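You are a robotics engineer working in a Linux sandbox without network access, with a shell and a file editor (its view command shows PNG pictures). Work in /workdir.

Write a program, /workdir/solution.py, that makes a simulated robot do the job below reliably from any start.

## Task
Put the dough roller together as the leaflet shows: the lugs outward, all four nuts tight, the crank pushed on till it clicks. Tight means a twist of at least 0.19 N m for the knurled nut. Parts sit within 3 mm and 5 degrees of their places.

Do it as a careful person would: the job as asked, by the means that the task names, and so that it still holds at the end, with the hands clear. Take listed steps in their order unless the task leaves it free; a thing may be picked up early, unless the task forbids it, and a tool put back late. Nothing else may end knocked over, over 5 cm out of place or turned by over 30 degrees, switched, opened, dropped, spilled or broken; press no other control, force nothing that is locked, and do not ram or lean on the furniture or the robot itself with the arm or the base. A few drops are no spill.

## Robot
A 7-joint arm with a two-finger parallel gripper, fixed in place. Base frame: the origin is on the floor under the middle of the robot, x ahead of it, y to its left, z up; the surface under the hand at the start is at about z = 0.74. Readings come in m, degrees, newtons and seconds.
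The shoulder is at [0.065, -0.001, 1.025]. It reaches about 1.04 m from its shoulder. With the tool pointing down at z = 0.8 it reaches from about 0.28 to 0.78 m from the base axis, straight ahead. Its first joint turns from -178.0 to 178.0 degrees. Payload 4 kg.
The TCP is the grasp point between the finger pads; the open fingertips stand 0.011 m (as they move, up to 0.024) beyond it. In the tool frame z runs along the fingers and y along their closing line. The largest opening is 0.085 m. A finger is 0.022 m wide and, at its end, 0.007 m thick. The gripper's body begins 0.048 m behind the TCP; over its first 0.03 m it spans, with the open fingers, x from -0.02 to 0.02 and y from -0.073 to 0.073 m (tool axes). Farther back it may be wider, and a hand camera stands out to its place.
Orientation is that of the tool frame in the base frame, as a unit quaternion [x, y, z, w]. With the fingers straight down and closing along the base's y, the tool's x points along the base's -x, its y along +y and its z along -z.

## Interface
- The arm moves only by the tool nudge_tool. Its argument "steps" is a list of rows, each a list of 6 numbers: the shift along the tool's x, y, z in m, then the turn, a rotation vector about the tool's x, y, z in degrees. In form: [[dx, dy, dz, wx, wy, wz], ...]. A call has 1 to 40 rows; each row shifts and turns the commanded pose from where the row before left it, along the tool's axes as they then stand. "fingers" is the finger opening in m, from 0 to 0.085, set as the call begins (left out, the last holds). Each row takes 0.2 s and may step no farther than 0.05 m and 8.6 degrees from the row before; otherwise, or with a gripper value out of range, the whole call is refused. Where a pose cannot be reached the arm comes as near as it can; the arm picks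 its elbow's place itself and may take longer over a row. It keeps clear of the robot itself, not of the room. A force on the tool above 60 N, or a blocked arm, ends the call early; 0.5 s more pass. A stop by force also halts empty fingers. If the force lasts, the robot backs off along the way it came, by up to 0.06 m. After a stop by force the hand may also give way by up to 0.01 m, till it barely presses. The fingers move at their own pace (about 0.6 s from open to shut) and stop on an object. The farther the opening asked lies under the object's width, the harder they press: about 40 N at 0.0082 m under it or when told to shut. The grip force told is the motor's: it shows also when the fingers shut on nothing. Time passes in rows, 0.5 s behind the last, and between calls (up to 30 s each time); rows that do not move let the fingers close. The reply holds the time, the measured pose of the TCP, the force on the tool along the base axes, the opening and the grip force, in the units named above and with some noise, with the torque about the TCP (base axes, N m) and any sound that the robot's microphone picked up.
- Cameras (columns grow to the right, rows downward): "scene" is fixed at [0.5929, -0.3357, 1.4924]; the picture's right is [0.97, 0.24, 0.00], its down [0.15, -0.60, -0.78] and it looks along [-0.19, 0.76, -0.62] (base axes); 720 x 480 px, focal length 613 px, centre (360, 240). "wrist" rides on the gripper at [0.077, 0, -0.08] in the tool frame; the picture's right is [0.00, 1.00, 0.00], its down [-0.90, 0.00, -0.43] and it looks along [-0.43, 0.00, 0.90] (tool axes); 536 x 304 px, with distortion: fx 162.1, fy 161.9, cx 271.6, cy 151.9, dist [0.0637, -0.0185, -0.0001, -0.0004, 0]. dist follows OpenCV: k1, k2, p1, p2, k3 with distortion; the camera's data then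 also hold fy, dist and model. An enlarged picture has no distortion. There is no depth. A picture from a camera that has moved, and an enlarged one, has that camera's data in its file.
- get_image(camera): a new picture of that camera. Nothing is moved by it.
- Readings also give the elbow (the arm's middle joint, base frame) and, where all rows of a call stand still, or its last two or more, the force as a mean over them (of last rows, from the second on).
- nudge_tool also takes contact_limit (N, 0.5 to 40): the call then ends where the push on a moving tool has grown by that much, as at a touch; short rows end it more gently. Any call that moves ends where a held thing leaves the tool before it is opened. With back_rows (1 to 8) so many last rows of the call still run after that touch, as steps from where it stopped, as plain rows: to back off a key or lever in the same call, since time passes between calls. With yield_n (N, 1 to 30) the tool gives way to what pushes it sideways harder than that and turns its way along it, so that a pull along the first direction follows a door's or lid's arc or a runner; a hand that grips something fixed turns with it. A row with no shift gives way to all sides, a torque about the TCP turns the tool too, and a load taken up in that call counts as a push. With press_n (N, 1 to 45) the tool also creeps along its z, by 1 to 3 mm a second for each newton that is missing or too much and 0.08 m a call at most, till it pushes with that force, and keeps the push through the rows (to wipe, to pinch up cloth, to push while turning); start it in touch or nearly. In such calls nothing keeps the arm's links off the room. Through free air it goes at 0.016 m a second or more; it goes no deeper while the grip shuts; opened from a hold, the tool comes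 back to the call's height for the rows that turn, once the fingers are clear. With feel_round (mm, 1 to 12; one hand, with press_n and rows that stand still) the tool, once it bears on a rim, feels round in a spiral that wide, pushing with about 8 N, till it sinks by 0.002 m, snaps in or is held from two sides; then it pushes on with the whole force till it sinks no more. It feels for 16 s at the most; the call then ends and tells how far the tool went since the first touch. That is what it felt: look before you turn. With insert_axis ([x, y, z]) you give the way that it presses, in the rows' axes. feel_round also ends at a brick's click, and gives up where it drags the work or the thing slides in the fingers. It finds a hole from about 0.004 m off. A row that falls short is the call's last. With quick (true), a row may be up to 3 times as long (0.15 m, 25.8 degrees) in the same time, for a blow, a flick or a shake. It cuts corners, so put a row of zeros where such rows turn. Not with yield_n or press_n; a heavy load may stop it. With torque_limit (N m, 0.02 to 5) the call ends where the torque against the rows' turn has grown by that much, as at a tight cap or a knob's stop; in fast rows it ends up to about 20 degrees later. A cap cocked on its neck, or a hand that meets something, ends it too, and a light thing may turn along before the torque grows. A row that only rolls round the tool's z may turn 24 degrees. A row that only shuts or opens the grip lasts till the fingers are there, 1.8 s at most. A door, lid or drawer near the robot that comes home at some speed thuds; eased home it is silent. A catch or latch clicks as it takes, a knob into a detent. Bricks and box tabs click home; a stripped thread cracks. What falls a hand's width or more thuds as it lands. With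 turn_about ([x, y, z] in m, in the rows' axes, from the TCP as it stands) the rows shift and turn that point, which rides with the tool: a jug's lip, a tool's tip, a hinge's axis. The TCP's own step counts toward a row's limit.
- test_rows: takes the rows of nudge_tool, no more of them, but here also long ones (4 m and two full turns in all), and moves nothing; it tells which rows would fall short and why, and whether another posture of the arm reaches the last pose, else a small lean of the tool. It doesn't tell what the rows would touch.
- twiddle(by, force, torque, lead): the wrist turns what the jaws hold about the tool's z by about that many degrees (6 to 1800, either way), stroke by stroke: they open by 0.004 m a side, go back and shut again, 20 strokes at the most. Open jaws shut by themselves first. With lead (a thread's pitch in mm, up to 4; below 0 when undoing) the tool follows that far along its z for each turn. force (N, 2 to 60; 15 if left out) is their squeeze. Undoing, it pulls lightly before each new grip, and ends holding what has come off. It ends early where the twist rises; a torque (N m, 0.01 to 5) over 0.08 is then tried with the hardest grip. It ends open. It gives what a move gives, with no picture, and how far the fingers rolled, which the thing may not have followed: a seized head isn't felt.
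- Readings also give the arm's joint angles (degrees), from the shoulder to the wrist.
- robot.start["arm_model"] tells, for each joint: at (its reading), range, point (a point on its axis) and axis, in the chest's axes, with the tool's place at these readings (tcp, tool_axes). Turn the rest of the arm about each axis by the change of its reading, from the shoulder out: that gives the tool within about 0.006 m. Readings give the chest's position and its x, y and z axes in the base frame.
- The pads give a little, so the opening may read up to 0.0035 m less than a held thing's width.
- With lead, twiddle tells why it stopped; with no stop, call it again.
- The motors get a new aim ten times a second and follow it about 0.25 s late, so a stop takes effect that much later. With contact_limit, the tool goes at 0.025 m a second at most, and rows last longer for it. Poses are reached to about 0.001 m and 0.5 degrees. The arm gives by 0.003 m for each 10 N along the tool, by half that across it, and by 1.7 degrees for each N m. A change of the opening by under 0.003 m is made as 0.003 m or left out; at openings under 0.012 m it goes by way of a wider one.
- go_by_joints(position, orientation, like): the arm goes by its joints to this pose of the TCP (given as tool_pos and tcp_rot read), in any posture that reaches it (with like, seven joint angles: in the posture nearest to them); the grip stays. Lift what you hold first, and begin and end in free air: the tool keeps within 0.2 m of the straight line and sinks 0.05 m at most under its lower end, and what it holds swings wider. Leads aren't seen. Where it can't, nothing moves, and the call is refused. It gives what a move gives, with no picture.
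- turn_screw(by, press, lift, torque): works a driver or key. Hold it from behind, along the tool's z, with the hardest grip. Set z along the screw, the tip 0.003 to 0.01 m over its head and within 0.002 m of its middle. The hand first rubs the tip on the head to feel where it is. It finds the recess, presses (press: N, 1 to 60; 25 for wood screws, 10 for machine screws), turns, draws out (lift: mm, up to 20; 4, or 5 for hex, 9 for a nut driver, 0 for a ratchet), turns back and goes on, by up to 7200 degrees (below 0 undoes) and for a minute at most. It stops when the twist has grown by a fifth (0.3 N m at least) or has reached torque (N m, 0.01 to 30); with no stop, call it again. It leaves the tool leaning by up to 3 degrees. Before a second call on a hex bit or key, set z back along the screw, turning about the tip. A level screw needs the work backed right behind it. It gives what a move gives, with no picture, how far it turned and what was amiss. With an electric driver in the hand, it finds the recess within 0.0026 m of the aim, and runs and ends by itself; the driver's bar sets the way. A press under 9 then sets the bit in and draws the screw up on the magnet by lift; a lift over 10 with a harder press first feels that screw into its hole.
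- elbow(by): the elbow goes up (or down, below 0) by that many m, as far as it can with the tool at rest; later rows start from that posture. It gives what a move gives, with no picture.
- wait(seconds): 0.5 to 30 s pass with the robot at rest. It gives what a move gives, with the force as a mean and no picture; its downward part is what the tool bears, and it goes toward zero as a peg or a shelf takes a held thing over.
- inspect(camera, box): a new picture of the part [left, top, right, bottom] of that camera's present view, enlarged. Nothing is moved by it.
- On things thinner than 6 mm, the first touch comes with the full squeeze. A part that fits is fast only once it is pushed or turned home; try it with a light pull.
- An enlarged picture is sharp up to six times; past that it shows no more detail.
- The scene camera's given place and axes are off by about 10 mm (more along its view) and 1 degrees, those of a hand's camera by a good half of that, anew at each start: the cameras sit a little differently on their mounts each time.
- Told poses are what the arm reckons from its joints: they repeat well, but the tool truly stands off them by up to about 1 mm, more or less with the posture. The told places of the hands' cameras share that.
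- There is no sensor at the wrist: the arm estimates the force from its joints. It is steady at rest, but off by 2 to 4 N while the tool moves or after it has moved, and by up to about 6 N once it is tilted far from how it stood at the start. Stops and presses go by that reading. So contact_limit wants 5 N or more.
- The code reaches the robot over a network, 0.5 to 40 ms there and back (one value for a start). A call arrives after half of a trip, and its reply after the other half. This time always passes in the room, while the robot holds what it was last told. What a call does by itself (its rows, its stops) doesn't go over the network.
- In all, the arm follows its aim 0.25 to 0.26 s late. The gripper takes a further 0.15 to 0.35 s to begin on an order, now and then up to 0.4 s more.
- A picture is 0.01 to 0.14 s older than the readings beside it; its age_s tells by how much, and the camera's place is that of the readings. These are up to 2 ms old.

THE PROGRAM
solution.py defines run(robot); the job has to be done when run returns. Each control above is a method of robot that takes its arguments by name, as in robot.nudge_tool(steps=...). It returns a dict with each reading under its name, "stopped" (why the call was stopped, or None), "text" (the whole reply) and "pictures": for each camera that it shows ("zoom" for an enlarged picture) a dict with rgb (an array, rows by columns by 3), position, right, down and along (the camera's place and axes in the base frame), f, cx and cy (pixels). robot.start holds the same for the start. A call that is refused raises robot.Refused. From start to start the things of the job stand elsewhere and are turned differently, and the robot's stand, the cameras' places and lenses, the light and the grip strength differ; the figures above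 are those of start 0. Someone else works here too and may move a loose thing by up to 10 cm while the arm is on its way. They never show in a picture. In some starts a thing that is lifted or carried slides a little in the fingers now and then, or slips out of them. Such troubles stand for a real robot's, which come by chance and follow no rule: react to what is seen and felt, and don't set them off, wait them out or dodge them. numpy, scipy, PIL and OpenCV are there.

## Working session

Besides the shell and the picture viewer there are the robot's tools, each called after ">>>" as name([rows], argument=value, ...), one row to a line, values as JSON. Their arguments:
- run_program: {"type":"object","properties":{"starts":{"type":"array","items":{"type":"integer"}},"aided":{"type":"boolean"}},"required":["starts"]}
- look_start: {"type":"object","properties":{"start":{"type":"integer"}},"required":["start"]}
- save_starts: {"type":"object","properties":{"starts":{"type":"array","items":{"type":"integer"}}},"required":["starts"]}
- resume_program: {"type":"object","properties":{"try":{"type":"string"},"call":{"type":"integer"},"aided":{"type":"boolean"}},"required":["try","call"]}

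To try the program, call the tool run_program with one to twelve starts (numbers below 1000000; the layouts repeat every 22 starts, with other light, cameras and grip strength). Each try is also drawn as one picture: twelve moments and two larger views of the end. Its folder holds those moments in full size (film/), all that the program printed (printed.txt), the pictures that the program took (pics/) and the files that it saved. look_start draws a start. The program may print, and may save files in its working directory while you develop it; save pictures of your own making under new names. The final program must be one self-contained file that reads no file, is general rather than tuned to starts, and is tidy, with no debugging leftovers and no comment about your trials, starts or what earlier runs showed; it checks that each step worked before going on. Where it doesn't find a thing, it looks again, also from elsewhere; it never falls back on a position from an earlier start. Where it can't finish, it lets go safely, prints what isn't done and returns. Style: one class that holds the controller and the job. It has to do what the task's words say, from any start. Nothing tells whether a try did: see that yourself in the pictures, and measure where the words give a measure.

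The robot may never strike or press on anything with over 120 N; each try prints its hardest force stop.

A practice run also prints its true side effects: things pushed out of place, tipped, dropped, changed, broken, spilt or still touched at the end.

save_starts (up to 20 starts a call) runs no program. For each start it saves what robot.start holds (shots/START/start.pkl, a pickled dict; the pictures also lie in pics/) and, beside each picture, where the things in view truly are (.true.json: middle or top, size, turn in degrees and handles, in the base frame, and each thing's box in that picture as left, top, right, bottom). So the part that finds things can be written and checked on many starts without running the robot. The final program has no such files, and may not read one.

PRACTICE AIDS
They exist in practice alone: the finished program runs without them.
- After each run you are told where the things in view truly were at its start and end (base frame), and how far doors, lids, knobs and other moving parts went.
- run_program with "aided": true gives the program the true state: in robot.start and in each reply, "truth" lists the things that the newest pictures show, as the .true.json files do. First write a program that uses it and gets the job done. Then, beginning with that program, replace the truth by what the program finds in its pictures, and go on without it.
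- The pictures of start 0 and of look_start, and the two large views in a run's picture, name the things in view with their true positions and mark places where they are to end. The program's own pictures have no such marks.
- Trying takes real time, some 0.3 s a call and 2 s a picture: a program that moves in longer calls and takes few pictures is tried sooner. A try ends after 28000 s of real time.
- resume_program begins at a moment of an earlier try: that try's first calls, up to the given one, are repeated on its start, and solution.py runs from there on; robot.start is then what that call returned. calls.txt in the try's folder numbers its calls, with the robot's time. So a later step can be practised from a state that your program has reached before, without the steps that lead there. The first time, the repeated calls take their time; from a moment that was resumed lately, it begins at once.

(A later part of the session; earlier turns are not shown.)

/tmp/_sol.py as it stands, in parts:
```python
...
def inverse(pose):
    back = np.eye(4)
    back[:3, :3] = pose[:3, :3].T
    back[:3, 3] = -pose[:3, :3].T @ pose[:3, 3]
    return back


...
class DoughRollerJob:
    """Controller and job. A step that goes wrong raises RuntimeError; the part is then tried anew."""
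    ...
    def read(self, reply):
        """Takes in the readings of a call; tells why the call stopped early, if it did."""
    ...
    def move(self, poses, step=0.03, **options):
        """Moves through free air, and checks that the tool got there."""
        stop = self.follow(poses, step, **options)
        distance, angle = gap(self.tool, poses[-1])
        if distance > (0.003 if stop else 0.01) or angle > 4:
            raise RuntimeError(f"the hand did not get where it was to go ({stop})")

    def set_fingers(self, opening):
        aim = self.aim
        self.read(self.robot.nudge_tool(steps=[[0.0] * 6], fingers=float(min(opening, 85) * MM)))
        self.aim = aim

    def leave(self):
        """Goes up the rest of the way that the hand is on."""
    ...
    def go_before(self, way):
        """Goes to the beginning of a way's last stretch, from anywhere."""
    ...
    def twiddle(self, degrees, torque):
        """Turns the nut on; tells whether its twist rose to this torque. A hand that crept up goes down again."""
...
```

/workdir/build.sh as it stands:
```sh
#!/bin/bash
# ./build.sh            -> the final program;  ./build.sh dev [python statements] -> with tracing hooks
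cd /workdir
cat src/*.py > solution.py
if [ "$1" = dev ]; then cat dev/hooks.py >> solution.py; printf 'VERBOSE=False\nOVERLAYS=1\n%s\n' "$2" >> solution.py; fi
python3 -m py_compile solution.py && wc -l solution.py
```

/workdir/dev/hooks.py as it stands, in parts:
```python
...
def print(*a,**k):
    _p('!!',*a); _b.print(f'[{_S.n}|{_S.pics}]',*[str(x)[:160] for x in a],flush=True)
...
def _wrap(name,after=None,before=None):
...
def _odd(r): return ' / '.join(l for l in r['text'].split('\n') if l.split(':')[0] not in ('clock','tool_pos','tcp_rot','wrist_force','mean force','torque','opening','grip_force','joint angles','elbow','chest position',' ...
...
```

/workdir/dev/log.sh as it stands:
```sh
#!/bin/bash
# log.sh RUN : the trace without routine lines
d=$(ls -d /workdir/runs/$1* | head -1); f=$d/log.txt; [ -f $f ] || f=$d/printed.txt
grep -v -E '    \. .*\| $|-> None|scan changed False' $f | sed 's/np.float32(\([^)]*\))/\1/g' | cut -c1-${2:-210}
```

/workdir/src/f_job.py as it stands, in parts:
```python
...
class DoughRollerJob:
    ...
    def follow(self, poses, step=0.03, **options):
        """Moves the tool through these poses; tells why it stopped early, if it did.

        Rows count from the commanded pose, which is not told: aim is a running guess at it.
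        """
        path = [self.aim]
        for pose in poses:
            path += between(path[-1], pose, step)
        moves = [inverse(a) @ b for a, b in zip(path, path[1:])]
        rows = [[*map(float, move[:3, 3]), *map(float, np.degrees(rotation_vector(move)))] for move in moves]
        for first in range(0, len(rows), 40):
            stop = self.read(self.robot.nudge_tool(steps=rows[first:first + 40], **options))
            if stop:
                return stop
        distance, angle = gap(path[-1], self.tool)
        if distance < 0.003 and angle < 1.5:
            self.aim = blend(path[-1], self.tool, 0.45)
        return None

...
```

```bash
cd /workdir && tail -22 /tmp/p2.txt | cut -c1-170; echo; sed -n '/== start 9/,$p' /tmp/p1.txt | cut -c1-170; pgrep -fa t_plan
```

```text
  bush            seat  w15 cost 27 | pick r0.33 lean 10->150 j4 123 j7 -133 c0 | put lean 10->180 j4 82 j7 -120 c6 | 2.5s
  bush            seat  w15 cost 27 | pick r0.52 lean 10->106 j4 78 j7 -137 c0 | put lean 10->0 j4 89 j7 113 c6 | 1.2s
  driving roller  seat  w44 cost 29 | pick r0.65 lean 6->78 j4 45 j7 -135 c0 | put lean 39->-90 j4 135 j7 -85 c25 | 17.2s
  spacer          seat  w15 cost 26 | pick r0.75 lean 15->-35 j4 33 j7 76 c0 | put lean 15->180 j4 78 j7 -123 c6 | 1.0s
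  spacer          STAGE w36 cost 33 | pick r0.51 lean 0->-24 j4 93 j7 -99 c1 | put lean 0->145 j4 84 j7 89 c14 | 2.6s
  spacer          seat  w44 cost 4 | pick r0.55 lean 0->145 j4 84 j7 -0 c0 | put lean 0->-180 j4 90 j7 8 c4 | 0.2s
  idle roller     seat  w44 cost 7 | pick r0.72 lean 6->-102 j4 36 j7 44 c0 | put lean 6->-90 j4 96 j7 85 c3 | 0.5s
  pressure block  seat  w15 cost 22 | pick r0.46 lean 0->128 j4 107 j7 60 c0 | put lean 0->-0 j4 82 j7 -108 c6 | 2.4s
  pressure block  STAGE w44 cost 31 | pick r0.73 lean 10->-150 j4 37 j7 -45 c0 | put lean 10->-125 j4 97 j7 -0 c28 | 1.4s
  pressure block  seat  w15 cost 22 | pick r0.55 lean 0->-35 j4 84 j7 -92 c0 | put lean 0->-180 j4 86 j7 100 c5 | 0.3s
  bridge          seat  w22 cost 20 | pick r0.34 lean 5->-158 j4 127 j7 -104 c0 | put lean 5->-90 j4 93 j7 -18 c12 | 10.2s
  bridge          seat  w22 cost 4 | pick r0.49 lean 0->176 j4 96 j7 53 c0 | put lean 0->90 j4 86 j7 7 c3 | 0.2s
  nut             seat  w26 cost 1 | pick r0.46 lean 0->145 j4 104 j7 -2 c0 | put lean 0->-90 j4 75 j7 76 c0 | 1.0s
  nut             seat  w26 cost 1 | pick r0.55 lean 0->149 j4 84 j7 -6 c0 | put lean 0->-90 j4 87 j7 74 c1 | 0.7s
  nut             seat  w26 cost 0 | pick r0.44 lean 0->130 j4 108 j7 7 c0 | put lean 0->165 j4 91 j7 82 c0 | 0.7s
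  nut             seat  w26 cost 1 | pick r0.38 lean 0->135 j4 118 j7 44 c0 | put lean 0->165 j4 78 j7 81 c0 | 0.6s
  crank           seat  w24 cost 18 | pick r0.58 lean 15->8 j4 69 j7 -57 c1 | put lean 15->0 j4 86 j7 -61 c10 | 2.7s
== start 18
  bush            STAGE w44 cost 61 | pick r0.46 lean 0->-19 j4 103 j7 -135 c0 | put lean 0->100 j4 80 j7 2 c56 | 6.5s
  bush            seat  w44 cost 48 | pick r0.56 lean 65->-80 j4 135 j7 2 c0 | put lean 65->-90 j4 91 j7 32 c27 | 3.1s
  bush            seat  w15 cost 37 | pick r0.49 lean 10->96 j4 78 j7 5 c0 | put lean 10->0 j4 79 j7 -101 c5 | 2.7s
  driving roller  seat  w44 cost 37 | pick r0.76 lean 23->-89 j4 41 j7 20 c0 | put lean 45->-90 j4 103 j7 140 c16 | 42.2s

== start 9
  bush            seat  w15 cost 28 | pick r0.60 lean 10->110 j4 47 j7 -161 c0 | put lean 10->180 j4 64 j7 -144 c7 | 7.2s
  bush            seat  w15 cost 32 | pick r0.42 lean 10->1 j4 122 j7 75 c7 | put lean 10->0 j4 113 j7 85 c5 | 4.0s
  driving roller  seat  w44 cost 36 | pick r0.72 lean 6->-87 j4 31 j7 -152 c0 | put lean 51->-90 j4 129 j7 -77 c28 | 21.7s
  spacer          seat  w15 cost 27 | pick r0.39 lean 10->-76 j4 131 j7 34 c0 | put lean 10->180 j4 61 j7 -144 c7 | 4.6s
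  spacer          seat  w44 cost 25 | pick r0.73 lean 5->-101 j4 26 j7 149 c0 | put lean 5->90 j4 100 j7 -24 c14 | 2.6s
  idle roller     seat  w44 cost 8 | pick r0.77 lean 18->-70 j4 37 j7 28 c0 | put lean 8->48 j4 90 j7 61 c3 | 0.7s
  pressure block  seat  w15 cost 24 | pick r0.32 lean 5->141 j4 130 j7 12 c1 | put lean 5->-0 j4 76 j7 -135 c8 | 5.4s
```

```bash
cd /workdir && cat > dev/retwist.txt <<'EOF'
_puts=[]
_wrap('screw_down', lambda self,r,put:_puts.append(put))
_orig=DoughRollerJob.run
def _yaw(self,put):
    T=[t for t in self.robot.get_image(camera='wrist').get('truth',[]) if 'nut' in t['name']]
    return T and min(T,key=lambda t:np.linalg.norm(put.goal.seat[:3,3]-t['centre']))['yaw']
def _again(self):
    _orig(self)
    for put in _puts:
        self.set_fingers(40); self.go_before(put.empty); a=_yaw(self,put)
        self.move([put.tool],0.005,contact_limit=8)
        r=self.robot.twiddle(by=60,force=15,torque=0.24,lead=1.0); self.read(r)
        self.way=[pose @ inverse(put.empty[0]) @ self.tool for pose in put.empty]
        self.move([self.way[1]])
        print('retwist',a,'->',_yaw(self,put),_odd(r)[:110])
        self.leave()
DoughRollerJob.run=_again
EOF
./build.sh dev "$(cat dev/retwist.txt)" && timeout 300 python3 dev/t_plan.py 9 18 19 crank | cut -c1-170
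```

```text
1955 solution.py
== start 9
  crank           seat  w24 cost 17 | pick r0.48 lean 5->1 j4 99 j7 -86 c0 | put lean 5->0 j4 111 j7 -104 c13 | 2.2s
== start 18
  crank           seat  w24 cost 17 | pick r0.66 lean 5->-7 j4 56 j7 -104 c0 | put lean 5->0 j4 77 j7 -106 c13 | 1.9s
== start 19
  crank           STAGE w24 cost 24 | pick r0.73 lean 10->-162 j4 31 j7 -68 c0 | put lean 10->-115 j4 112 j7 30 c16 | 5.3s
  crank           seat  w24 cost 14 | pick r0.47 lean 5->65 j4 95 j7 15 c0 | put lean 5->0 j4 75 j7 -70 c12 | 1.6s
```

>>> run_program(starts=[15,16,17,19,18,6], aided=true)

```text
start 15: the program ran to its end; ended at 1993 s after 643 calls; force stops 0; side effects: none; picture: runs/019_start15/film.png
truly, at the start (base frame, m): brass bush middle [0.57, -0.14, 0.75], turned -81.0 degrees; brass bush middle [0.433, -0.332, 0.75], turned -18.0 degrees; spacer block middle [0.355, -0.112, 0.763], turned -9.0 degrees; spacer block middle [0.449, -0.053, 0.763], turned -70.0 degrees; pressure block middle [0.406, -0.237, 0.75], turned 57.0 degrees; pressure block middle [0.613, -0.065, 0.75], turned 117.0 degrees; driving roller middle [0.538, 0.426, 0.774], turned 161.0 degrees; idle roller middle [0.629, 0.414, 0.774], turned 161.0 degrees; bearing bridge middle [0.394, 0.565, 0.746], turned 14.0 degrees; bearing bridge middle [0.445, 0.262, 0.746], turned -86.0 degrees; knurled nut middle [0.519, 0.257, 0.748], turned -87.0 degrees; knurled nut middle [0.441, 0.094, 0.748], turned 5.0 degrees; knurled nut middle [0.385, 0.126, 0.748], turned -173.0 degrees; knurled nut middle [0.759, 0.068, 0.748], turned -101.0 degrees; crank middle [0.718, -0.191, 0.752], turned -3.0 degrees
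truly, at the end (base frame, m): brass bush middle [0.54, -0.006, 0.82], turned -90.0 degrees; spacer block middle [0.54, -0.006, 0.853], turned -90.0 degrees; pressure block middle [0.54, 0.206, 0.886], turned 90.0 degrees; pressure block middle [0.54, -0.006, 0.886], turned -90.0 degrees; driving roller middle [0.541, 0.083, 0.829], turned -180.0 degrees; idle roller middle [0.54, 0.1, 0.875], turned -180.0 degrees; bearing bridge middle [0.541, 0.003, 0.902], turned -90.0 degrees; bearing bridge middle [0.54, 0.198, 0.902], turned -90.0 degrees; knurled nut middle [0.569, 0.003, 0.916], turned -98.0 degrees; knurled nut middle [0.511, 0.003, 0.916], turned -119.0 degrees; knurled nut middle [0.511, 0.197, 0.916], turned -113.0 degrees; knurled nut middle [0.569, 0.197, 0.916], turned -19.0 degrees; crank middle [0.541, -0.074, 0.796], turned 170.0 degrees
[606|174] The dough roller is put together.
[615|176] retwist -19.0 -> -19.0 fingers rolled: 0.0 / strokes: 2 / stopped: the twist at the wrist rose to the torque asked for
[624|178] retwist -113.0 -> -113.0 fingers rolled: 0.0 / strokes: 2 / stopped: the twist at the wrist rose to the torque asked for
[633|180] retwist -115.0 -> -119.0 fingers rolled: 1.0 / strokes: 2 / stopped: the twist at the wrist rose to the torque asked for
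[642|182] retwist -102.0 -> -98.0 fingers rolled: 1.0 / strokes: 2 / stopped: the twist at the wrist rose to the torque asked for
[643|182] END wall 2034 cpu 113 fitted 15 clock 1993.3

start 16: the program ran to its end; ended at 1911 s after 558 calls; force stops 0; side effects: none; picture: runs/019_start16/film.png
truly, at the start (base frame, m): brass bush middle [-0.011, -0.678, 0.75], turned -90.0 degrees; brass bush middle [0.226, -0.319, 0.75], turned 43.0 degrees; spacer block middle [0.169, -0.785, 0.763], turned 89.0 degrees; spacer block middle [0.095, -0.327, 0.763], turned 119.0 degrees; pressure block middle [0.159, -0.402, 0.75], turned 82.0 degrees; pressure block middle [-0.014, -0.326, 0.75], turned 78.0 degrees; driving roller middle [0.624, -0.477, 0.774], turned 74.0 degrees; idle roller middle [0.618, -0.569, 0.774], turned 74.0 degrees; bearing bridge middle [0.328, -0.339, 0.746], turned -76.0 degrees; bearing bridge middle [0.66, -0.354, 0.746], turned -74.0 degrees; knurled nut middle [0.482, -0.286, 0.748], turned -119.0 degrees; knurled nut middle [0.211, -0.414, 0.748], turned -10.0 degrees; knurled nut middle [0.243, -0.587, 0.748], turned -54.0 degrees; knurled nut middle [0.025, -0.456, 0.748], turned -113.0 degrees; crank middle [0.044, -0.554, 0.752], turned -62.0 degrees
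truly, at the end (base frame, m): brass bush middle [0.244, -0.49, 0.82], turned 180.0 degrees; brass bush middle [0.456, -0.49, 0.82], turned 0.0 degrees; spacer block middle [0.456, -0.49, 0.853], turned 0.0 degrees; spacer block middle [0.244, -0.49, 0.853], turned -180.0 degrees; pressure block middle [0.456, -0.49, 0.886], turned 0.0 degrees; pressure block middle [0.244, -0.49, 0.886], turned 180.0 degrees; driving roller middle [0.332, -0.49, 0.829], turned 90.0 degrees; idle roller middle [0.35, -0.49, 0.875], turned 90.0 degrees; bearing bridge middle [0.252, -0.49, 0.902], turned -180.0 degrees; bearing bridge middle [0.448, -0.49, 0.902], turned 180.0 degrees; knurled nut middle [0.447, -0.519, 0.916], turned -87.0 degrees; knurled nut middle [0.253, -0.461, 0.916], turned -102.0 degrees; knurled nut middle [0.253, -0.519, 0.916], turned 117.0 degrees; knurled nut middle [0.447, -0.461, 0.916], turned -21.0 degrees; crank middle [0.175, -0.49, 0.796], turned 89.0 degrees
[521|127] The dough roller is put together.
[530|129] retwist -86.0 -> -87.0 fingers rolled: 1.0 / strokes: 2 / stopped: the twist at the wrist rose to the torque asked for
[539|131] retwist -21.0 -> -21.0 fingers rolled: 2.0 / strokes: 2 / stopped: the twist at the wrist rose to the torque asked for
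[548|133] retwist -102.0 -> -102.0 fingers rolled: 1.0 / strokes: 2 / stopped: the twist at the wrist rose to the torque asked for
[557|135] retwist 117.0 -> 117.0 fingers rolled: 2.0 / strokes: 2 / stopped: the twist at the wrist rose to the torque asked for
[558|135] END wall 2154 cpu 88 fitted 15 clock 1910.7

start 17: the program ran to its end; ended at 2234 s after 742 calls; force stops 0; side effects: none; picture: runs/019_start17/film.png
truly, at the start (base frame, m): brass bush middle [0.357, 0.155, 0.75], turned 105.0 degrees; brass bush middle [0.582, 0.055, 0.75], turned 61.0 degrees; spacer block middle [0.662, 0.435, 0.763], turned -80.0 degrees; spacer block middle [0.494, 0.264, 0.763], turned 111.0 degrees; pressure block middle [0.47, 0.188, 0.75], turned -97.0 degrees; pressure block middle [0.734, 0.305, 0.75], turned 75.0 degrees; driving roller middle [0.17, 0.631, 0.774], turned -147.0 degrees; idle roller middle [0.235, 0.696, 0.774], turned -147.0 degrees; bearing bridge middle [0.163, 0.484, 0.746], turned -139.0 degrees; bearing bridge middle [0.242, 0.292, 0.746], turned -113.0 degrees; knurled nut middle [0.509, 0.095, 0.748], turned -140.0 degrees; knurled nut middle [0.577, 0.184, 0.748], turned -91.0 degrees; knurled nut middle [0.154, 0.428, 0.748], turned 115.0 degrees; knurled nut middle [0.329, 0.274, 0.748], turned 120.0 degrees; crank middle [0.582, 0.34, 0.752], turned 53.0 degrees
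truly, at the end (base frame, m): brass bush middle [0.457, 0.307, 0.82], turned -45.0 degrees; brass bush middle [0.307, 0.457, 0.82], turned 135.0 degrees; spacer block middle [0.307, 0.457, 0.853], turned 135.0 degrees; spacer block middle [0.457, 0.307, 0.853], turned -45.0 degrees; pressure block middle [0.307, 0.457, 0.886], turned 135.0 degrees; pressure block middle [0.457, 0.307, 0.886], turned -45.0 degrees; driving roller middle [0.395, 0.37, 0.829], turned -135.0 degrees; idle roller middle [0.382, 0.382, 0.875], turned -135.0 degrees; bearing bridge middle [0.451, 0.313, 0.902], turned 135.0 degrees; bearing bridge middle [0.313, 0.451, 0.902], turned -45.0 degrees; knurled nut middle [0.293, 0.43, 0.916], turned -51.0 degrees; knurled nut middle [0.471, 0.334, 0.916], turned -44.0 degrees; knurled nut middle [0.334, 0.471, 0.916], turned 148.0 degrees; knurled nut middle [0.43, 0.293, 0.916], turned 126.0 degrees; crank middle [0.506, 0.259, 0.796], turned 47.0 degrees; leaflet middle [0.477, 0.711, 0.873], turned -40.0 degrees
[239|77] spacer: the spacer did not go in
[254|79] spacer: the spacer did not go in
[491|131] nut: the nut has left the fingers
[598|154] nut: the nut has left the fingers
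[705|180] The dough roller is put together.
[714|182] retwist 149.0 -> 148.0 fingers rolled: 1.0 / strokes: 2 / stopped: the twist at the wrist rose to the torque asked for
[723|184] retwist -51.0 -> -51.0 fingers rolled: 21.0 / strokes: 2 / stopped: the twist at the wrist rose to the torque asked for
[732|186] retwist 126.0 -> 126.0 fingers rolled: 2.0 / strokes: 2 / stopped: the twist at the wrist rose to the torque asked for
[741|188] retwist -44.0 -> -44.0 fingers rolled: 1.0 / strokes: 2 / stopped: the twist at the wrist rose to the torque asked for
[742|188] END wall 2398 cpu 93 fitted 15 clock 2233.6

start 19: the program ran to its end; ended at 2027 s after 600 calls; force stops 0; side effects: none; picture: runs/019_start19/film.png
truly, at the start (base frame, m): brass bush middle [0.409, 0.184, 0.75], turned 57.0 degrees; brass bush middle [0.805, 0.156, 0.75], turned -152.0 degrees; spacer block middle [0.547, 0.183, 0.763], turned 49.0 degrees; spacer block middle [0.684, 0.21, 0.763], turned -167.0 degrees; pressure block middle [0.605, 0.121, 0.75], turned 58.0 degrees; pressure block middle [0.605, 0.284, 0.75], turned 168.0 degrees; driving roller middle [0.242, 0.594, 0.774], turned -129.0 degrees; idle roller middle [0.284, 0.676, 0.774], turned -129.0 degrees; bearing bridge middle [0.05, 0.653, 0.746], turned 136.0 degrees; bearing bridge middle [0.26, 0.373, 0.746], turned 65.0 degrees; knurled nut middle [0.556, 0.085, 0.748], turned -8.0 degrees; knurled nut middle [0.344, 0.328, 0.748], turned 112.0 degrees; knurled nut middle [0.083, 0.577, 0.748], turned -72.0 degrees; knurled nut middle [0.601, -0.042, 0.748], turned -18.0 degrees; crank middle [0.715, 0.426, 0.752], turned 63.0 degrees
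truly, at the end (base frame, m): brass bush middle [0.528, 0.306, 0.82], turned -45.0 degrees; spacer block middle [0.528, 0.306, 0.853], turned -45.0 degrees; pressure block middle [0.378, 0.457, 0.886], turned 135.0 degrees; pressure block middle [0.528, 0.307, 0.886], turned -45.0 degrees; driving roller middle [0.465, 0.369, 0.829], turned -135.0 degrees; idle roller middle [0.453, 0.382, 0.875], turned -135.0 degrees; bearing bridge middle [0.384, 0.451, 0.902], turned 135.0 degrees; bearing bridge middle [0.522, 0.313, 0.902], turned 135.0 degrees; knurled nut middle [0.364, 0.43, 0.916], turned 83.0 degrees; knurled nut middle [0.542, 0.334, 0.916], turned -155.0 degrees; knurled nut middle [0.405, 0.471, 0.916], turned -54.0 degrees; knurled nut middle [0.501, 0.293, 0.916], turned 76.0 degrees; crank middle [0.576, 0.258, 0.796], turned 46.0 degrees
[462|122] nut: the nut could not be turned (it turns too hard, or the strokes slip, at about 0.28 N m)
[563|141] The dough roller is put together.
[572|143] retwist -54.0 -> -54.0 fingers rolled: 1.0 / strokes: 2 / stopped: the twist at the wrist rose to the torque asked for
[581|145] retwist 83.0 -> 83.0 fingers rolled: 2.0 / strokes: 2 / stopped: the twist at the wrist rose to the torque asked for
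[590|147] retwist 79.0 -> 76.0 fingers rolled: 1.0 / strokes: 2 / stopped: the twist at the wrist rose to the torque asked for
[599|149] retwist -155.0 -> -155.0 fingers rolled: 1.0 / strokes: 2 / stopped: the twist at the wrist rose to the torque asked for
[600|149] END wall 2253 cpu 81 fitted 15 clock 2027.5

start 18: the program ran to its end; ended at 2357 s after 797 calls; force stops 0; side effects: none; picture: runs/019_start18/film.png
truly, at the start (base frame, m): brass bush middle [0.478, 0.2, 0.75], turned -19.0 degrees; brass bush middle [0.558, -0.007, 0.75], turned 6.0 degrees; spacer block middle [0.759, 0.209, 0.763], turned 136.0 degrees; spacer block middle [0.688, -0.011, 0.763], turned -159.0 degrees; pressure block middle [0.583, 0.16, 0.75], turned 36.0 degrees; pressure block middle [0.415, 0.056, 0.75], turned -130.0 degrees; driving roller middle [0.511, 0.587, 0.774], turned -179.0 degrees; idle roller middle [0.601, 0.607, 0.774], turned -179.0 degrees; bearing bridge middle [0.411, 0.472, 0.746], turned -179.0 degrees; bearing bridge middle [0.469, 0.365, 0.746], turned 5.0 degrees; knurled nut middle [0.417, 0.232, 0.748], turned 105.0 degrees; knurled nut middle [0.482, 0.289, 0.748], turned 33.0 degrees; knurled nut middle [0.693, 0.203, 0.748], turned 4.0 degrees; knurled nut middle [0.719, 0.275, 0.748], turned 100.0 degrees; crank middle [0.731, 0.093, 0.752], turned -7.0 degrees
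truly, at the end (base frame, m): brass bush middle [0.59, 0.456, 0.82], turned 90.0 degrees; brass bush middle [0.59, 0.244, 0.82], turned -90.0 degrees; spacer block middle [0.59, 0.456, 0.853], turned 90.0 degrees; spacer block middle [0.59, 0.244, 0.853], turned -90.0 degrees; pressure block middle [0.59, 0.244, 0.886], turned -90.0 degrees; pressure block middle [0.59, 0.456, 0.886], turned 90.0 degrees; driving roller middle [0.59, 0.333, 0.829], turned 180.0 degrees; idle roller middle [0.59, 0.35, 0.875], turned -180.0 degrees; bearing bridge middle [0.589, 0.253, 0.902], turned 90.0 degrees; bearing bridge middle [0.59, 0.448, 0.902], turned -90.0 degrees; knurled nut middle [0.561, 0.447, 0.916], turned 179.0 degrees; knurled nut middle [0.561, 0.253, 0.916], turned -31.0 degrees; knurled nut middle [0.619, 0.447, 0.916], turned -5.0 degrees; knurled nut middle [0.619, 0.253, 0.916], turned 87.0 degrees; crank middle [0.59, 0.176, 0.796], turned 178.0 degrees
[84|38] bush: the bush has left the fingers
[120|48] bush: the bush has left the fingers
[152|57] bush: the bush has left the fingers
[460|126] nut: the nut has left the fingers
[507|137] nut: the nut could not be turned (the grip shut on nothing)
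[760|198] The dough roller is put together.
[769|200] retwist -5.0 -> -5.0 fingers rolled: 1.0 / strokes: 2 / stopped: the twist at the wrist rose to the torque asked for
[778|202] retwist 180.0 -> 179.0 fingers rolled: 2.0 / strokes: 2 / stopped: the twist at the wrist rose to the torque asked for
[787|204] retwist -28.0 -> -31.0 fingers rolled: 0.0 / strokes: 2 / stopped: the twist at the wrist rose to the torque asked for
[796|206] retwist 88.0 -> 87.0 fingers rolled: 1.0 / strokes: 2 / stopped: the twist at the wrist rose to the torque asked for
[797|206] END wall 2532 cpu 300 fitted 15 clock 2356.6

start 6: the program ran to its end; ended at 2198 s after 739 calls; force stops 0; side effects: none; picture: runs/019_start6/film.png
truly, at the start (base frame, m): brass bush middle [0.144, -0.35, 0.75], turned 144.0 degrees; brass bush middle [0.104, -0.769, 0.75], turned 15.0 degrees; spacer block middle [0.37, -0.62, 0.763], turned 142.0 degrees; spacer block middle [0.067, -0.632, 0.763], turned -43.0 degrees; pressure block middle [-0.033, -0.488, 0.75], turned -20.0 degrees; pressure block middle [0.081, -0.508, 0.75], turned -155.0 degrees; driving roller middle [0.514, -0.2, 0.774], turned 131.0 degrees; idle roller middle [0.587, -0.256, 0.774], turned 131.0 degrees; bearing bridge middle [0.508, -0.016, 0.746], turned -62.0 degrees; bearing bridge middle [0.503, -0.438, 0.746], turned 129.0 degrees; knurled nut middle [0.464, -0.126, 0.748], turned -147.0 degrees; knurled nut middle [0.317, -0.163, 0.748], turned 86.0 degrees; knurled nut middle [0.142, -0.587, 0.748], turned -179.0 degrees; knurled nut middle [0.335, -0.216, 0.748], turned -128.0 degrees; crank middle [0.349, -0.728, 0.752], turned -38.0 degrees
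truly, at the end (base frame, m): brass bush middle [0.236, -0.528, 0.82], turned -135.0 degrees; spacer block middle [0.236, -0.527, 0.853], turned -135.0 degrees; pressure block middle [0.387, -0.378, 0.886], turned 45.0 degrees; pressure block middle [0.236, -0.528, 0.886], turned -135.0 degrees; driving roller middle [0.299, -0.465, 0.829], turned 135.0 degrees; idle roller middle [0.312, -0.452, 0.875], turned 135.0 degrees; bearing bridge middle [0.381, -0.384, 0.902], turned -135.0 degrees; bearing bridge middle [0.242, -0.521, 0.902], turned 45.0 degrees; knurled nut middle [0.4, -0.404, 0.916], turned -127.0 degrees; knurled nut middle [0.263, -0.542, 0.916], turned 103.0 degrees; knurled nut middle [0.222, -0.501, 0.916], turned -102.0 degrees; knurled nut middle [0.359, -0.363, 0.916], turned -78.0 degrees; crank middle [0.188, -0.576, 0.796], turned -43.0 degrees; leaflet middle [0.643, -0.519, 0.873], turned -130.0 degrees
[349|113] bridge: the bridge has left the fingers
[382|124] bridge: the hand did not get where it was to go (stopped in row 12: the force on the tool changed by as much as was asked; the commanded pose now lies on the ro
[543|176] nut: the nut could not be turned (the grip shut on nothing)
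[657|199] crank: the hand did not get where it was to go (stopped in row 12: the force on the tool changed by as much as was asked; the commanded pose now lies on the row
[702|215] The dough roller is put together.
[711|217] retwist -127.0 -> -127.0 fingers rolled: 0.0 / strokes: 2 / stopped: the twist at the wrist rose to the torque asked for
[720|219] retwist -79.0 -> -78.0 fingers rolled: 1.0 / strokes: 2 / stopped: the twist at the wrist rose to the torque asked for
[729|221] retwist -102.0 -> -102.0 fingers rolled: 2.0 / strokes: 2 / stopped: the twist at the wrist rose to the torque asked for
[738|223] retwist 103.0 -> 103.0 fingers rolled: 13.0 / strokes: 2 / stopped: the twist at the wrist rose to the torque asked for
[739|223] END wall 2434 cpu 103 fitted 15 clock 2198.2
```

```bash
cd /workdir
seg(){ dev/log.sh $1 ${4:-250} | awk -F'[][|]' -v a=$2 -v b=$3 '$2+0>=a && $2+0<=b' | sed -E "s/nudge_tool /n/; s/twiddle 0 \{'by': ([0-9]+).0, 'force': 15.0, 'torque': ([0-9.]+), 'lead': 1.0\}/tw \1 \2/; s/ T \[[^]]*\]//"; }; seg 019_start19 450 480 330; echo; seg 019_start17 222 275 200
```

```text
[450|121] sight_held share 0.6 0.62 155 moved [-0.6, -0.2, 0.7] 0.1 0.2s [405.3, -193.9, 299.3] yaw 45.9 tilt 0.1 err [-0.6, -0.1, -0.4] yaw 0.8 vs -17.0 tilt 0
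[453|122] sight_held share 0.7 0.73 154 moved [0.2, -0.0, -0.2] 1.7 0.2s [96.9, -28.3, 186.4] yaw 165.3 tilt 1.8 err [-0.2, -0.0, -0.2] yaw 120.2 vs 103.0 tilt 0
[453|122] sight_frame share 0.95 10 x [0.2, 0.19, -0.0, 0.0, 0.04, 0.04]
[455|122] settled [-0.13, 0.11, 0.04] 0.27 lean 2>165 j4 76 j7 85
[455|122] short 18.04 off [-0.13, 0.11, 18.04] F [0.6, 0.0, 0.9]
[456|122]    . n4 {'contact_limit': 6.0} t 1304.5 F [0.5, -1.2, 1.3] op 0.0252 27.5 j [35.0, 34.0, 0.0, 78.0, 2.0, 68.0, 85.0] | stopped in row 4: touch
[456|122] short 5.54 off [0.23, -0.23, 5.54] F [1.2, -0.5, 1.3]
[457|122]    . tw 360 0.3 t 1326.7 F [1.4, -0.3, 0.7] op 0.0384 0.1 j [51.0, 36.0, 29.0, 78.0, -16.0, 70.0, -81.0] | fingers rolled: 360.0 / strokes: 3
[457|122] short 4.24 off [-0.62, 0.19, 4.24] F [1.2, 0.8, 0.7]
[458|122]    . tw 360 0.3 t 1359.2 F [0.8, -0.4, -0.1] op 0.0384 0.2 j [46.0, 36.0, 21.0, 78.0, -10.0, 69.0, -86.0] | fingers rolled: 360.0 / strokes: 4
[458|122] short 3.24 off [-0.55, 0.26, 3.24] F [0.8, 0.3, -0.1]
[459|122]    . tw 360 0.3 t 1391.3 F [0.4, -0.1, 1.7] op 0.0384 0.1 j [45.0, 36.0, 18.0, 77.0, -9.0, 69.0, -87.0] | fingers rolled: 360.0 / strokes: 4
[459|122] short 2.04 off [0.59, -0.02, 2.04] F [0.4, 0.2, 1.7]
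[460|122]    . tw 360 0.3 t 1424.1 F [1.8, 0.0, 0.0] op 0.0384 0.1 j [44.0, 36.0, 16.0, 76.0, -8.0, 71.0, -88.0] | fingers rolled: 360.0 / strokes: 4
[460|122] short 1.04 off [0.37, 0.19, 1.04] F [1.3, 1.3, 0.0]
[461|122]    . tw 360 0.3 t 1456.6 F [0.6, 0.0, 0.6] op 0.0384 0.1 j [43.0, 37.0, 15.0, 75.0, -7.0, 72.0, -89.0] | fingers rolled: 360.0 / strokes: 4
[461|122] short 0.34 off [0.87, 0.26, 0.34] F [0.4, 0.4, 0.6]
[462|122]    . tw 360 0.3 t 1499.0 F [0.8, 0.5, 0.4] op 0.0384 0.1 j [41.0, 37.0, 11.0, 75.0, -5.0, 71.0, -68.0] | fingers rolled: 320.0 / strokes: 5 / stopped: it turns too hard, or the strokes slip, at about 0.28 N m
[462|122] !! nut: the nut could not be turned (it turns too hard, or the strokes slip, at about 0.28 N m)
[468|123] sight_frame share 0.75 112 x [0.23, 0.6, 0.01, 0.12, 0.27, 0.06]
[468|123] sight_seated nut [0.69, 0.7, 0.21, 0.21, 0.22] ([-0.32, -0.05, -0.03], 0.72, 'err [-1.1, -0.2, -0.6] yaw 119.9 vs 97.0 tilt 0')
[471|123] short -0.76 off [-0.26, -0.02, -0.76] F [-0.2, -0.9, 1.4]
[472|123]    . tw 360 0.3 t 1529.2 F [0.4, -0.5, 0.4] op 0.0393 0.0 j [35.0, 35.0, 1.0, 78.0, 1.0, 67.0, 70.0] | fingers rolled: 2.0 / strokes: 2 / stopped: the twist at the wrist rose to the torque asked for
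[472|123] short -0.76 off [-0.19, -0.09, -0.76] F [0.6, -0.1, 0.4]
[473|123]    . tw 90 0.45 t 1541.3 F [0.5, 0.6, 1.2] op 0.0384 0.1 j [37.0, 35.0, 4.0, 78.0, -1.0, 67.0, 56.0] | fingers rolled: 1.0 / strokes: 2 / stopped: the twist at the wrist rose to the torque asked for
[473|123] short -0.86 off [-0.62, 0.19, -0.86] F [-0.1, 0.8, 1.2]
[477|124] sight_frame share 0.74 132 x [-0.15, 0.19, 0.15, -0.31, 0.18, 0.14]
[477|124] sight_seated nut [0.63, 0.64, 0.18, 0.24, 0.23] ([-0.02, 0.2, -0.32], 0.72, 'err [-0.7, -0.2, -0.9] yaw 119.9 vs 78.0 tilt 0')
[477|124] == fitted nut clock 1544.9
[477|124] choose nut seat w26 cost 2 at [-38.2, -114.3, -0.1] yaw 44.6 tilt 0.1 lean 0>-138 j4 109 j7 -50 0.6s

[223| 75] sight_held share 0.66 0.67 369 moved [0.2, 0.1, -0.2] -0.2 0.2s [342.7, -44.6, 290.9] yaw -35.4 tilt 0.5 err [0.8, 0.0, 0.0] yaw -80.4 vs -80.0 tilt 1
[226| 76] sight_held share 0.35 0.65 365 moved [-0.0, -0.0, 3.1] -0.1 0.3s [97.6, 0.5, 156.0] yaw 0.0 tilt 0.2 err [0.1, 0.8, 0.2] yaw -45.0 vs -45.0 tilt 0
[226| 76] sight_frame share 0.73 103 x [0.12, -0.52, 0.61, -0.56, 0.11, 0.38]
[228| 77] sight_held share 0.64 0.65 371 moved [-0.1, -0.0, 0.1] -0.1 0.3s [97.0, -0.3, 159.8] yaw 0.0 tilt 0.3 err [0.1, 0.7, -0.9] yaw -45.0 vs -45.0 tilt 0
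[228| 77] sight_frame share 0.75 111 x [-0.06, -0.45, 0.56, -0.57, 0.23, 0.48]
[231| 77] settled [-0.08, 0.2, 0.39] 0.21 lean 1>-89 j4 85 j7 7
[231| 77] short 70.39 off [-0.08, 0.2, 70.39] F [0.1, -0.5, 0.6]
[232| 77]    . n19 {'contact_limit': 6.0} t 418.4 F [1.1, -0.9, -1.0] op 0.0439 35.9 j [36.0, 34.0, -2.0, 89.0, 2.0, 56.0, 6.0] | stopped in row 16: touch
[232| 77] short 17.59 off [0.01, -0.05, 17.59] F [1.4, 0.1, -1.0]
[233| 77] short 18.99 off [0.72, -0.33, 18.99] F [0.2, -1.9, -1.6]
[234| 77]    . n6 {'contact_limit': 6.0} t 420.4 F [0.3, -0.8, -1.0] op 0.0439 36.3 j [36.0, 34.0, -3.0, 90.0, 2.0, 55.0, 6.0] | stopped in row 3: touch
[234| 77] short 17.29 off [0.79, -0.4, 17.29] F [0.8, -0.4, -1.0]
[235| 77]    . n3 {'press_n': 8.0, 'feel_round': 3.0, 'insert_axis': [-0.017, -0.001, 1.0]} t 437.5 F [8.4, 9.3, 5.9] op 0.0444 35.9 j [34.0, 34.0, -4.0, 91.0, 1.0, 54.
[235| 77] short 16.29 off [0.72, -0.75, 16.29] F [-0.6, 12.5, 5.9]
[236| 77]    . n5 {'contact_limit': 6.0} t 438.5 F [-0.4, -0.2, 0.9] op 0.0444 35.3 j [34.0, 34.0, -4.0, 91.0, 1.0, 54.0, 7.0] | stopped in row 2: touch
[236| 77] short 16.39 off [0.86, -0.75, 16.39] F [-0.1, -0.4, 0.9]
[237| 77] short 18.69 off [0.72, -0.89, 18.69] F [-0.4, 1.3, 0.1]
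[238| 77]    . n6 {'contact_limit': 6.0} t 440.5 F [1.0, 0.3, 0.9] op 0.0444 35.6 j [34.0, 34.0, -4.0, 91.0, 1.0, 54.0, 8.0] | stopped in row 3: touch
[238| 77] short 16.39 off [0.72, -0.9, 16.39] F [0.5, 0.9, 0.9]
[239| 77]    . n5 {'contact_limit': 6.0} t 441.5 F [1.0, 0.4, 1.6] op 0.0444 35.8 j [34.0, 34.0, -4.0, 91.0, 1.0, 54.0, 8.0] | stopped in row 3: touch
[239| 77] short 16.39 off [0.72, -0.9, 16.39] F [0.4, 1.0, 1.6]
[239| 77] !! spacer: the spacer did not go in
[242| 78] sight_held share 0.65 0.66 380 moved [0.0, 0.1, -0.5] -1.4 0.2s [97.1, -0.3, 288.0] yaw -0.2 tilt 1.5 err [0.6, 0.7, -0.9] yaw -45.2 vs -46.0 tilt 1
[244| 79] sight_held share 0.64 0.65 370 moved [-0.0, -0.0, -0.0] -0.2 0.3s [97.7, 0.1, 159.3] yaw 0.1 tilt 0.3 err [-0.0, 0.4, -0.5] yaw -44.9 vs -45.0 tilt 0
[244| 79] sight_frame share 0.73 114 x [0.12, -0.61, 0.64, -0.61, 0.31, 0.38]
[246| 79] settled [-0.32, 0.03, -0.15] 0.34 lean 2>-89 j4 87 j7 8
[246| 79] short 69.85 off [-0.32, 0.03, 69.85] F [-0.5, 0.8, 0.4]
[247| 79]    . n19 {'contact_limit': 6.0} t 456.6 F [1.0, -1.6, 0.1] op 0.0444 36.3 j [34.0, 34.0, -5.0, 91.0, 2.0, 53.0, 6.0] | stopped in row 16: touch
[247| 79] short 17.25 off [0.05, -0.21, 17.25] F [1.8, -0.4, 0.1]
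[248| 79] short 19.25 off [0.4, -0.14, 19.25] F [0.9, -2.2, -1.7]
[249| 79]    . n6 {'contact_limit': 6.0} t 459.1 F [-0.3, -0.3, 1.0] op 0.0444 35.3 j [35.0, 34.0, -4.0, 92.0, 3.0, 52.0, 5.0] | stopped in row 5: touch
[249| 79] short 9.35 off [0.27, -0.01, 9.35] F [-0.0, -0.4, 1.0]
[250| 79]    . n3 {'press_n': 8.0, 'feel_round': 3.0, 'insert_axis': [-0.038, -0.006, 0.999]} t 465.2 F [0.8, 0.1, 0.1] op 0.0439 36.3 j [35.0, 34.0, -4.0, 93.0, 3.0, 51
[250| 79] short 9.15 off [-0.02, -0.57, 9.15] F [0.5, 0.6, 0.1]
[251| 79]    . n4 {'contact_limit': 6.0} t 466.4 F [0.7, 0.1, 0.5] op 0.0439 35.6 j [35.0, 34.0, -4.0, 93.0, 3.0, 51.0, 4.0] | stopped in row 3: touch
[251| 79] short 9.15 off [-0.02, -0.71, 9.15] F [0.4, 0.6, 0.5]
[252| 79] short 10.95 off [0.12, -0.29, 10.95] F [-1.1, -1.3, -0.8]
[253| 79]    . n4 {'contact_limit': 6.0} t 468.4 F [-0.6, 0.1, 0.2] op 0.0439 35.6 j [35.0, 34.0, -4.0, 93.0, 3.0, 50.0, 4.0] | stopped in row 3: touch
[253| 79] short 9.35 off [0.19, -0.36, 9.35] F [-0.5, -0.4, 0.2]
[254| 79]    . n4 {'contact_limit': 6.0} t 469.5 F [0.0, 0.3, 0.2] op 0.0439 35.8 j [35.0, 34.0, -4.0, 93.0, 3.0, 50.0, 4.0] | stopped in row 3: touch
[254| 79] short 9.35 off [0.12, -0.43, 9.35] F [-0.2, 0.2, 0.2]
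[254| 79] !! spacer: the spacer did not go in
[257| 80] sight_held share 0.64 0.64 378 moved [0.1, 0.0, -0.1] -0.6 0.2s [96.7, 0.5, 289.0] yaw -0.1 tilt 0.7 err [0.5, 0.5, -0.8] yaw -45.1 vs -45.0 tilt 1
[260| 81] sight_held share 0.65 0.65 367 moved [-0.1, -0.0, 0.0] -0.1 0.3s [96.5, 0.7, 158.8] yaw -0.2 tilt 0.4 err [0.5, 0.5, -0.1] yaw -45.1 vs -45.0 tilt 1
[260| 81] sight_frame share 0.78 110 x [0.24, -0.38, 0.53, -0.79, 0.3, 0.61]
[265| 81] settled [-0.25, -0.17, 0.37] 0.28 lean 3>-89 j4 88 j7 8
[265| 81] short 70.37 off [-0.25, -0.17, 70.37] F [0.4, 0.4, -0.0]
[266| 81] short 0.07 off [0.06, -0.21, 0.07] F [0.5, -1.1, 4.9]
[270| 82] sight_frame share 0.49 167 x [0.15, -0.14, 0.26, -1.15, 0.44, 0.32]
[270| 82] sight_seated spacer [0.71, 0.71, 0.26, 0.27, 0.25, 0.32, 0.31, 0.25] ([-0.15, 0.01, -0.08], 0.7, 'err [0.2, 0.9, -0.9] yaw -45.2 vs -45.0 tilt 0')
[270| 82] == fitted spacer clock 496.6
[270| 82] choose idle roller seat w44 cost 7 at [-327.1, 118.5, 34.0] yaw -11.4 tilt 0.0 lean 6>-102 j4 35 j7 45 0.4s
```

```bash
cd /workdir && seg(){ dev/log.sh $1 ${4:-250} | awk -F'[][|]' -v a=$2 -v b=$3 '$2+0>=a && $2+0<=b' | sed -E "s/nudge_tool /n/; s/twiddle 0 \{'by': ([0-9]+).0, 'force': 15.0, 'torque': ([0-9.]+), 'lead': 1.0\}/tw \1 \2/; s/ T \[[^]]*\]//"; }; seg 019_start18 55 185 230; echo; seg 019_start18 495 525 330
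```

```text
[ 55| 26] recognise 1 ('pressure block',) [192.0, -10.0, 15.0] [[0.67, 0.46, 0.25]] -> ('pressure block', '[195.0, -14.4, -0.0] yaw 125.7 tilt 0.1', 'err [-0.8, 0.4, -0.5] yaw 35.7 vs 36.0 tilt 0') 0.1s
[ 56| 27] recognise 1 ('pressure block',) [291.0, -173.0, 15.0] [[0.68, 0.54, 0.26]] -> ('pressure block', '[286.7, -170.1, -0.2] yaw -39.7 tilt 0.1', 'err [-1.2, 0.6, -0.4] yaw -129.6 vs -130.0 tilt 0') 0.1s
[ 57| 28] recognise 1 ('nut',) [75.0, 127.0, 15.0] [[0.59, 0.0]] -> ('nut', '[74.3, 128.6, 0.4] yaw 90.2 tilt 0.1', 'err [-1.1, 1.1, -0.1] yaw 0.3 vs 100.0 tilt 0') 0.0s
[ 58| 29] recognise 1 ('nut',) [147.0, 102.0, 15.0] [[0.58, 0.0]] -> ('nut', '[147.0, 103.0, 0.4] yaw 89.9 tilt 0.1', 'err [-0.7, 0.5, -0.2] yaw 0.0 vs 4.0 tilt 0') 0.0s
[ 58| 29] scan 5 -> 14 missing ['nut']
[ 64| 32] scan 14 -> 14 missing ['nut']
[ 70| 35] recognise 1 ('nut',) [117.0, -172.0, 15.0] [[0.59, 0.0]] -> ('nut', '[117.3, -173.3, -0.0] yaw 89.7 tilt 0.1', 'err [-1.0, 0.8, -0.1] yaw -0.2 vs 105.0 tilt 0') 0.0s
[ 70| 35] scan 14 -> 15 missing []
[ 70| 35] searched; unfound set() [('leaflet', '[-361.4, 173.1, 0.5] yaw -9.3 tilt 0.0'), ('cradle', '[-256.6, -34.6, -0.3] yaw 0.7 tilt 0.1')]
[ 70| 35] choose bush STAGE w44 cost 61 at [146.7, -120.8, -0.0] yaw 70.9 tilt 0.1 lean 0>-123 j4 103 j7 -135 5.3s
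[ 76| 37] sight_lying True [0.79, 0.79] [147.2, -120.1, -0.1] yaw 71.0 tilt 0.1 err [-0.4, 0.0, -0.3] yaw -18.9 vs -19.0 tilt 0
[ 82| 38] sight_held share 0.74 0.74 332 moved [0.3, -0.1, -0.2] -0.0 0.3s [145.9, -122.0, 306.1] yaw 71.0 tilt 0.0 err [-0.7, 0.0, -0.1] yaw -19.0 vs -19.0 tilt 0
[ 84| 38]    . n20 {} t 124.8 F [-2.6, 2.6, -2.4] op 0.0299 2.3 j [15.0, 34.0, -1.0, 103.0, 1.0, 43.0, -46.0] | heard: thud / stopped in row 17: the held thing left the tool
[ 84| 38] !! bush: the bush has left the fingers
[ 85| 38] search ['bush'] mishap [224.0, -100.0, 0.0]
[ 89| 39] scan 14 -> 14 missing ['bush']
[106| 45] recognise 3 ['bush'] [226.0, -100.0, 10.0] [[0.79, 0.65, 0.64]] -> ('bush', '[230.9, -103.9, 0.8] yaw 149.9 tilt 0.5', 'err [-1.0, 1.0, 0.4] yaw 60.0 vs 60.0 tilt 0') 5.9s
[106| 45] searched; unfound set() [('leaflet', '[-361.4, 173.1, 0.5] yaw -9.3 tilt 0.0'), ('cradle', '[-256.6, -34.6, -0.3] yaw 0.7 tilt 0.1')]
[106| 45] choose bush seat w44 cost 57 at [230.9, -103.9, 0.8] yaw 149.9 tilt 0.5 lean 60>-120 j4 126 j7 -8 4.4s
[113| 47] sight_lying True [0.76, 0.76] [232.4, -103.4, 0.4] yaw 149.9 tilt 0.5 err [-0.4, -0.5, 0.0] yaw 59.9 vs 60.0 tilt 0
[119| 48] sight_held share 0.89 0.89 246 moved [0.1, 0.0, 0.6] 0.9 0.2s [253.2, -120.2, 308.6] yaw 150.0 tilt 0.9 err [0.1, -0.5, -0.8] yaw 60.1 vs 60.0 tilt 0
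[120| 48]    . go_by_joints 0 {} t 195.2 F [-2.3, 4.6, -0.2] op 0.0219 2.3 j [22.0, 30.0, -50.0, 113.0, 82.0, 87.0, -134.0] | heard: thud / stopped: the held thing left the tool
[120| 48] !! bush: the bush has left the fingers
[120| 48] search ['bush'] mishap [148.0, -92.0, 0.0]
[124| 49] scan 14 -> 14 missing ['bush']
[141| 55] recognise 3 ['bush'] [164.0, -85.0, 10.0] [[0.85, 0.69, 0.65]] -> ('bush', '[168.9, -86.9, 0.1] yaw 156.1 tilt 0.5', 'err [-0.9, 0.4, -0.2] yaw 66.2 vs 66.0 tilt 0') 6.4s
[141| 55] searched; unfound set() [('leaflet', '[-361.4, 173.1, 0.5] yaw -9.3 tilt 0.0'), ('cradle', '[-256.6, -34.6, -0.3] yaw 0.7 tilt 0.1')]
[141| 55] choose bush seat w44 cost 56 at [168.9, -86.9, 0.1] yaw 156.1 tilt 0.5 lean 59>-114 j4 121 j7 -1 5.4s
[148| 57] sight_lying True [0.75, 0.75] [169.6, -86.7, 0.0] yaw 156.1 tilt 0.5 err [-0.6, -0.3, -0.3] yaw 66.2 vs 66.0 tilt 0
[152| 57]    . n4 {} t 261.1 F [-1.3, -0.6, -3.4] op 0.0337 0.0 j [34.0, 61.0, -33.0, 122.0, 102.0, 87.0, -172.0] | stopped in row 4: the held thing left the tool
[152| 57] !! bush: the bush has left the fingers
[153| 57] search ['bush'] mishap [156.0, -97.0, 0.0]
[157| 58] scan 14 -> 14 missing ['bush']
[174| 64] recognise 3 ['bush'] [163.0, -87.0, 10.0] [[0.83, 0.69, 0.67]] -> ('bush', '[168.6, -88.9, 0.4] yaw 155.6 tilt 0.5', 'err [-0.8, 0.8, 0.0] yaw 65.7 vs 66.0 tilt 0') 5.3s
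[174| 64] searched; unfound set() [('leaflet', '[-361.4, 173.1, 0.5] yaw -9.3 tilt 0.0'), ('cradle', '[-256.6, -34.6, -0.3] yaw 0.7 tilt 0.1')]
[174| 64] choose bush seat w44 cost 57 at [168.6, -88.9, 0.4] yaw 155.6 tilt 0.5 lean 60>-115 j4 121 j7 -1 5.1s
[181| 66] sight_lying True [0.75, 0.75] [169.6, -88.1, 0.2] yaw 155.7 tilt 0.5 err [-0.1, -0.3, -0.1] yaw 65.7 vs 66.0 tilt 0

[495|136] sight_held share 0.58 0.62 164 moved [0.2, 0.0, 0.9] 0.4 0.1s [147.3, 102.4, 299.2] yaw 89.9 tilt 0.3 err [-0.8, -0.2, -0.4] yaw -0.0 vs 3.0 tilt 0
[498|137] sight_held share 0.66 0.67 152 moved [-0.0, -0.0, 0.0] 0.0 0.2s [-96.1, 28.4, 185.5] yaw 105.0 tilt 0.5 err [-0.2, -0.7, -0.7] yaw 15.1 vs 19.0 tilt 1
[498|137] sight_frame share 0.7 60 x [0.15, 0.4, 0.14, -0.07, 0.08, -0.23]
[499|137] settled [-0.17, 0.15, -0.38] 0.34 lean 10>-30 j4 33 j7 23
[499|137] short 17.62 off [-0.17, 0.15, 17.62] F [-3.7, -2.5, -1.2]
[500|137]    . n4 {'contact_limit': 6.0} t 1005.3 F [-2.6, 3.6, 0.2] op 0.0252 41.3 j [37.0, 56.0, -1.0, 36.0, -3.0, 79.0, 24.0] | stopped in row 4: touch
[500|137] short 4.82 off [-0.06, 0.17, 4.82] F [-3.6, -2.6, 0.2]
[501|137]    . tw 360 0.3 t 1027.8 F [-1.0, 3.8, -2.1] op 0.0384 0.0 j [43.0, 56.0, 22.0, 37.0, -22.0, 80.0, -150.0] | fingers rolled: 360.0 / strokes: 3
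[501|137] short 5.92 off [-0.76, 0.87, 5.92] F [-3.8, -1.0, -2.1]
[502|137]    . tw 360 0.3 t 1059.8 F [-1.5, 3.0, -1.1] op 0.0381 0.1 j [43.0, 56.0, 21.0, 37.0, -21.0, 80.0, -150.0] | fingers rolled: 360.0 / strokes: 3
[502|137] short 8.32 off [-0.46, -0.14, 8.32] F [-3.0, -1.5, -1.1]
[503|137] short 3.62 off [-0.16, -0.03, 3.62] F [-3.8, -1.8, -1.3]
[504|137]    . tw 360 0.3 t 1102.5 F [-1.1, 3.2, 0.9] op 0.0381 0.1 j [42.0, 56.0, 18.0, 38.0, -19.0, 79.0, -150.0] | fingers rolled: 360.0 / strokes: 5
[504|137] short 4.22 off [-0.26, 0.37, 4.22] F [-3.2, -1.1, 0.9]
[505|137]    . tw 360 0.3 t 1134.1 F [-0.9, 2.2, -1.3] op 0.0381 0.0 j [43.0, 55.0, 19.0, 39.0, -20.0, 78.0, -149.0] | fingers rolled: 360.0 / strokes: 3
[505|137] short 6.72 off [-0.16, -0.03, 6.72] F [-2.2, -0.9, -1.3]
[506|137] short 2.42 off [-0.16, -0.33, 2.42] F [-3.6, 0.4, -2.5]
[507|137]    . tw 360 0.3 t 1187.6 F [-1.4, 2.6, -1.5] op 0.0 33.8 j [36.0, 54.0, -3.0, 39.0, -1.0, 76.0, -27.0] | fingers rolled: 279.0 / strokes: 5 / stopped: the grip shut on nothing
[507|137] !! nut: the nut could not be turned (the grip shut on nothing)
[513|138] sight_frame share 0.58 206 x [-0.02, 0.61, 0.15, -0.25, 0.15, -0.39]
[513|138] sight_seated nut [0.58, 0.6, 0.61, 0.23, 0.22] ([-0.23, -0.03, 1.17], 0.49, 'err [-0.7, 0.4, -0.0] yaw 15.1 vs 25.0 tilt 0')
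[516|138] short 0.22 off [0.85, -0.02, 0.22] F [-2.2, 0.4, -1.5]
[517|138]    . tw 360 0.3 t 1234.0 F [0.3, 7.1, -2.6] op 0.0384 0.0 j [42.0, 56.0, 20.0, 37.0, -21.0, 80.0, -125.0] | fingers rolled: 326.0 / strokes: 4 / stopped: the twist at the wrist rose to the torque asked for
[517|138] short 3.42 off [-0.06, 0.37, 3.42] F [-7.1, 0.3, -2.6]
[519|138]    . tw 90 0.45 t 1252.9 F [-1.0, 2.4, -3.0] op 0.0384 0.1 j [43.0, 56.0, 22.0, 38.0, -24.0, 80.0, -141.0] | fingers rolled: 1.0 / strokes: 2 / stopped: the twist at the wrist rose to the torque asked for
[519|138] short 0.22 off [0.55, 0.18, 0.22] F [-2.4, -1.0, -3.0]
[523|139] sight_frame share 0.72 106 x [0.32, 0.43, 0.16, -0.24, -0.1, -0.28]
[523|139] sight_seated nut [0.7, 0.7, 0.2, 0.21, 0.15] ([-0.07, -0.02, -0.8], 0.78, 'err [-0.7, 0.3, -1.0] yaw 15.1 vs -5.0 tilt 0')
[523|139] == fitted nut clock 1256.3
[523|139] choose nut seat w26 cost 2 at [117.3, -173.3, -0.0] yaw 89.7 tilt 0.1 lean 0>-123 j4 110 j7 -3 1.0s
```

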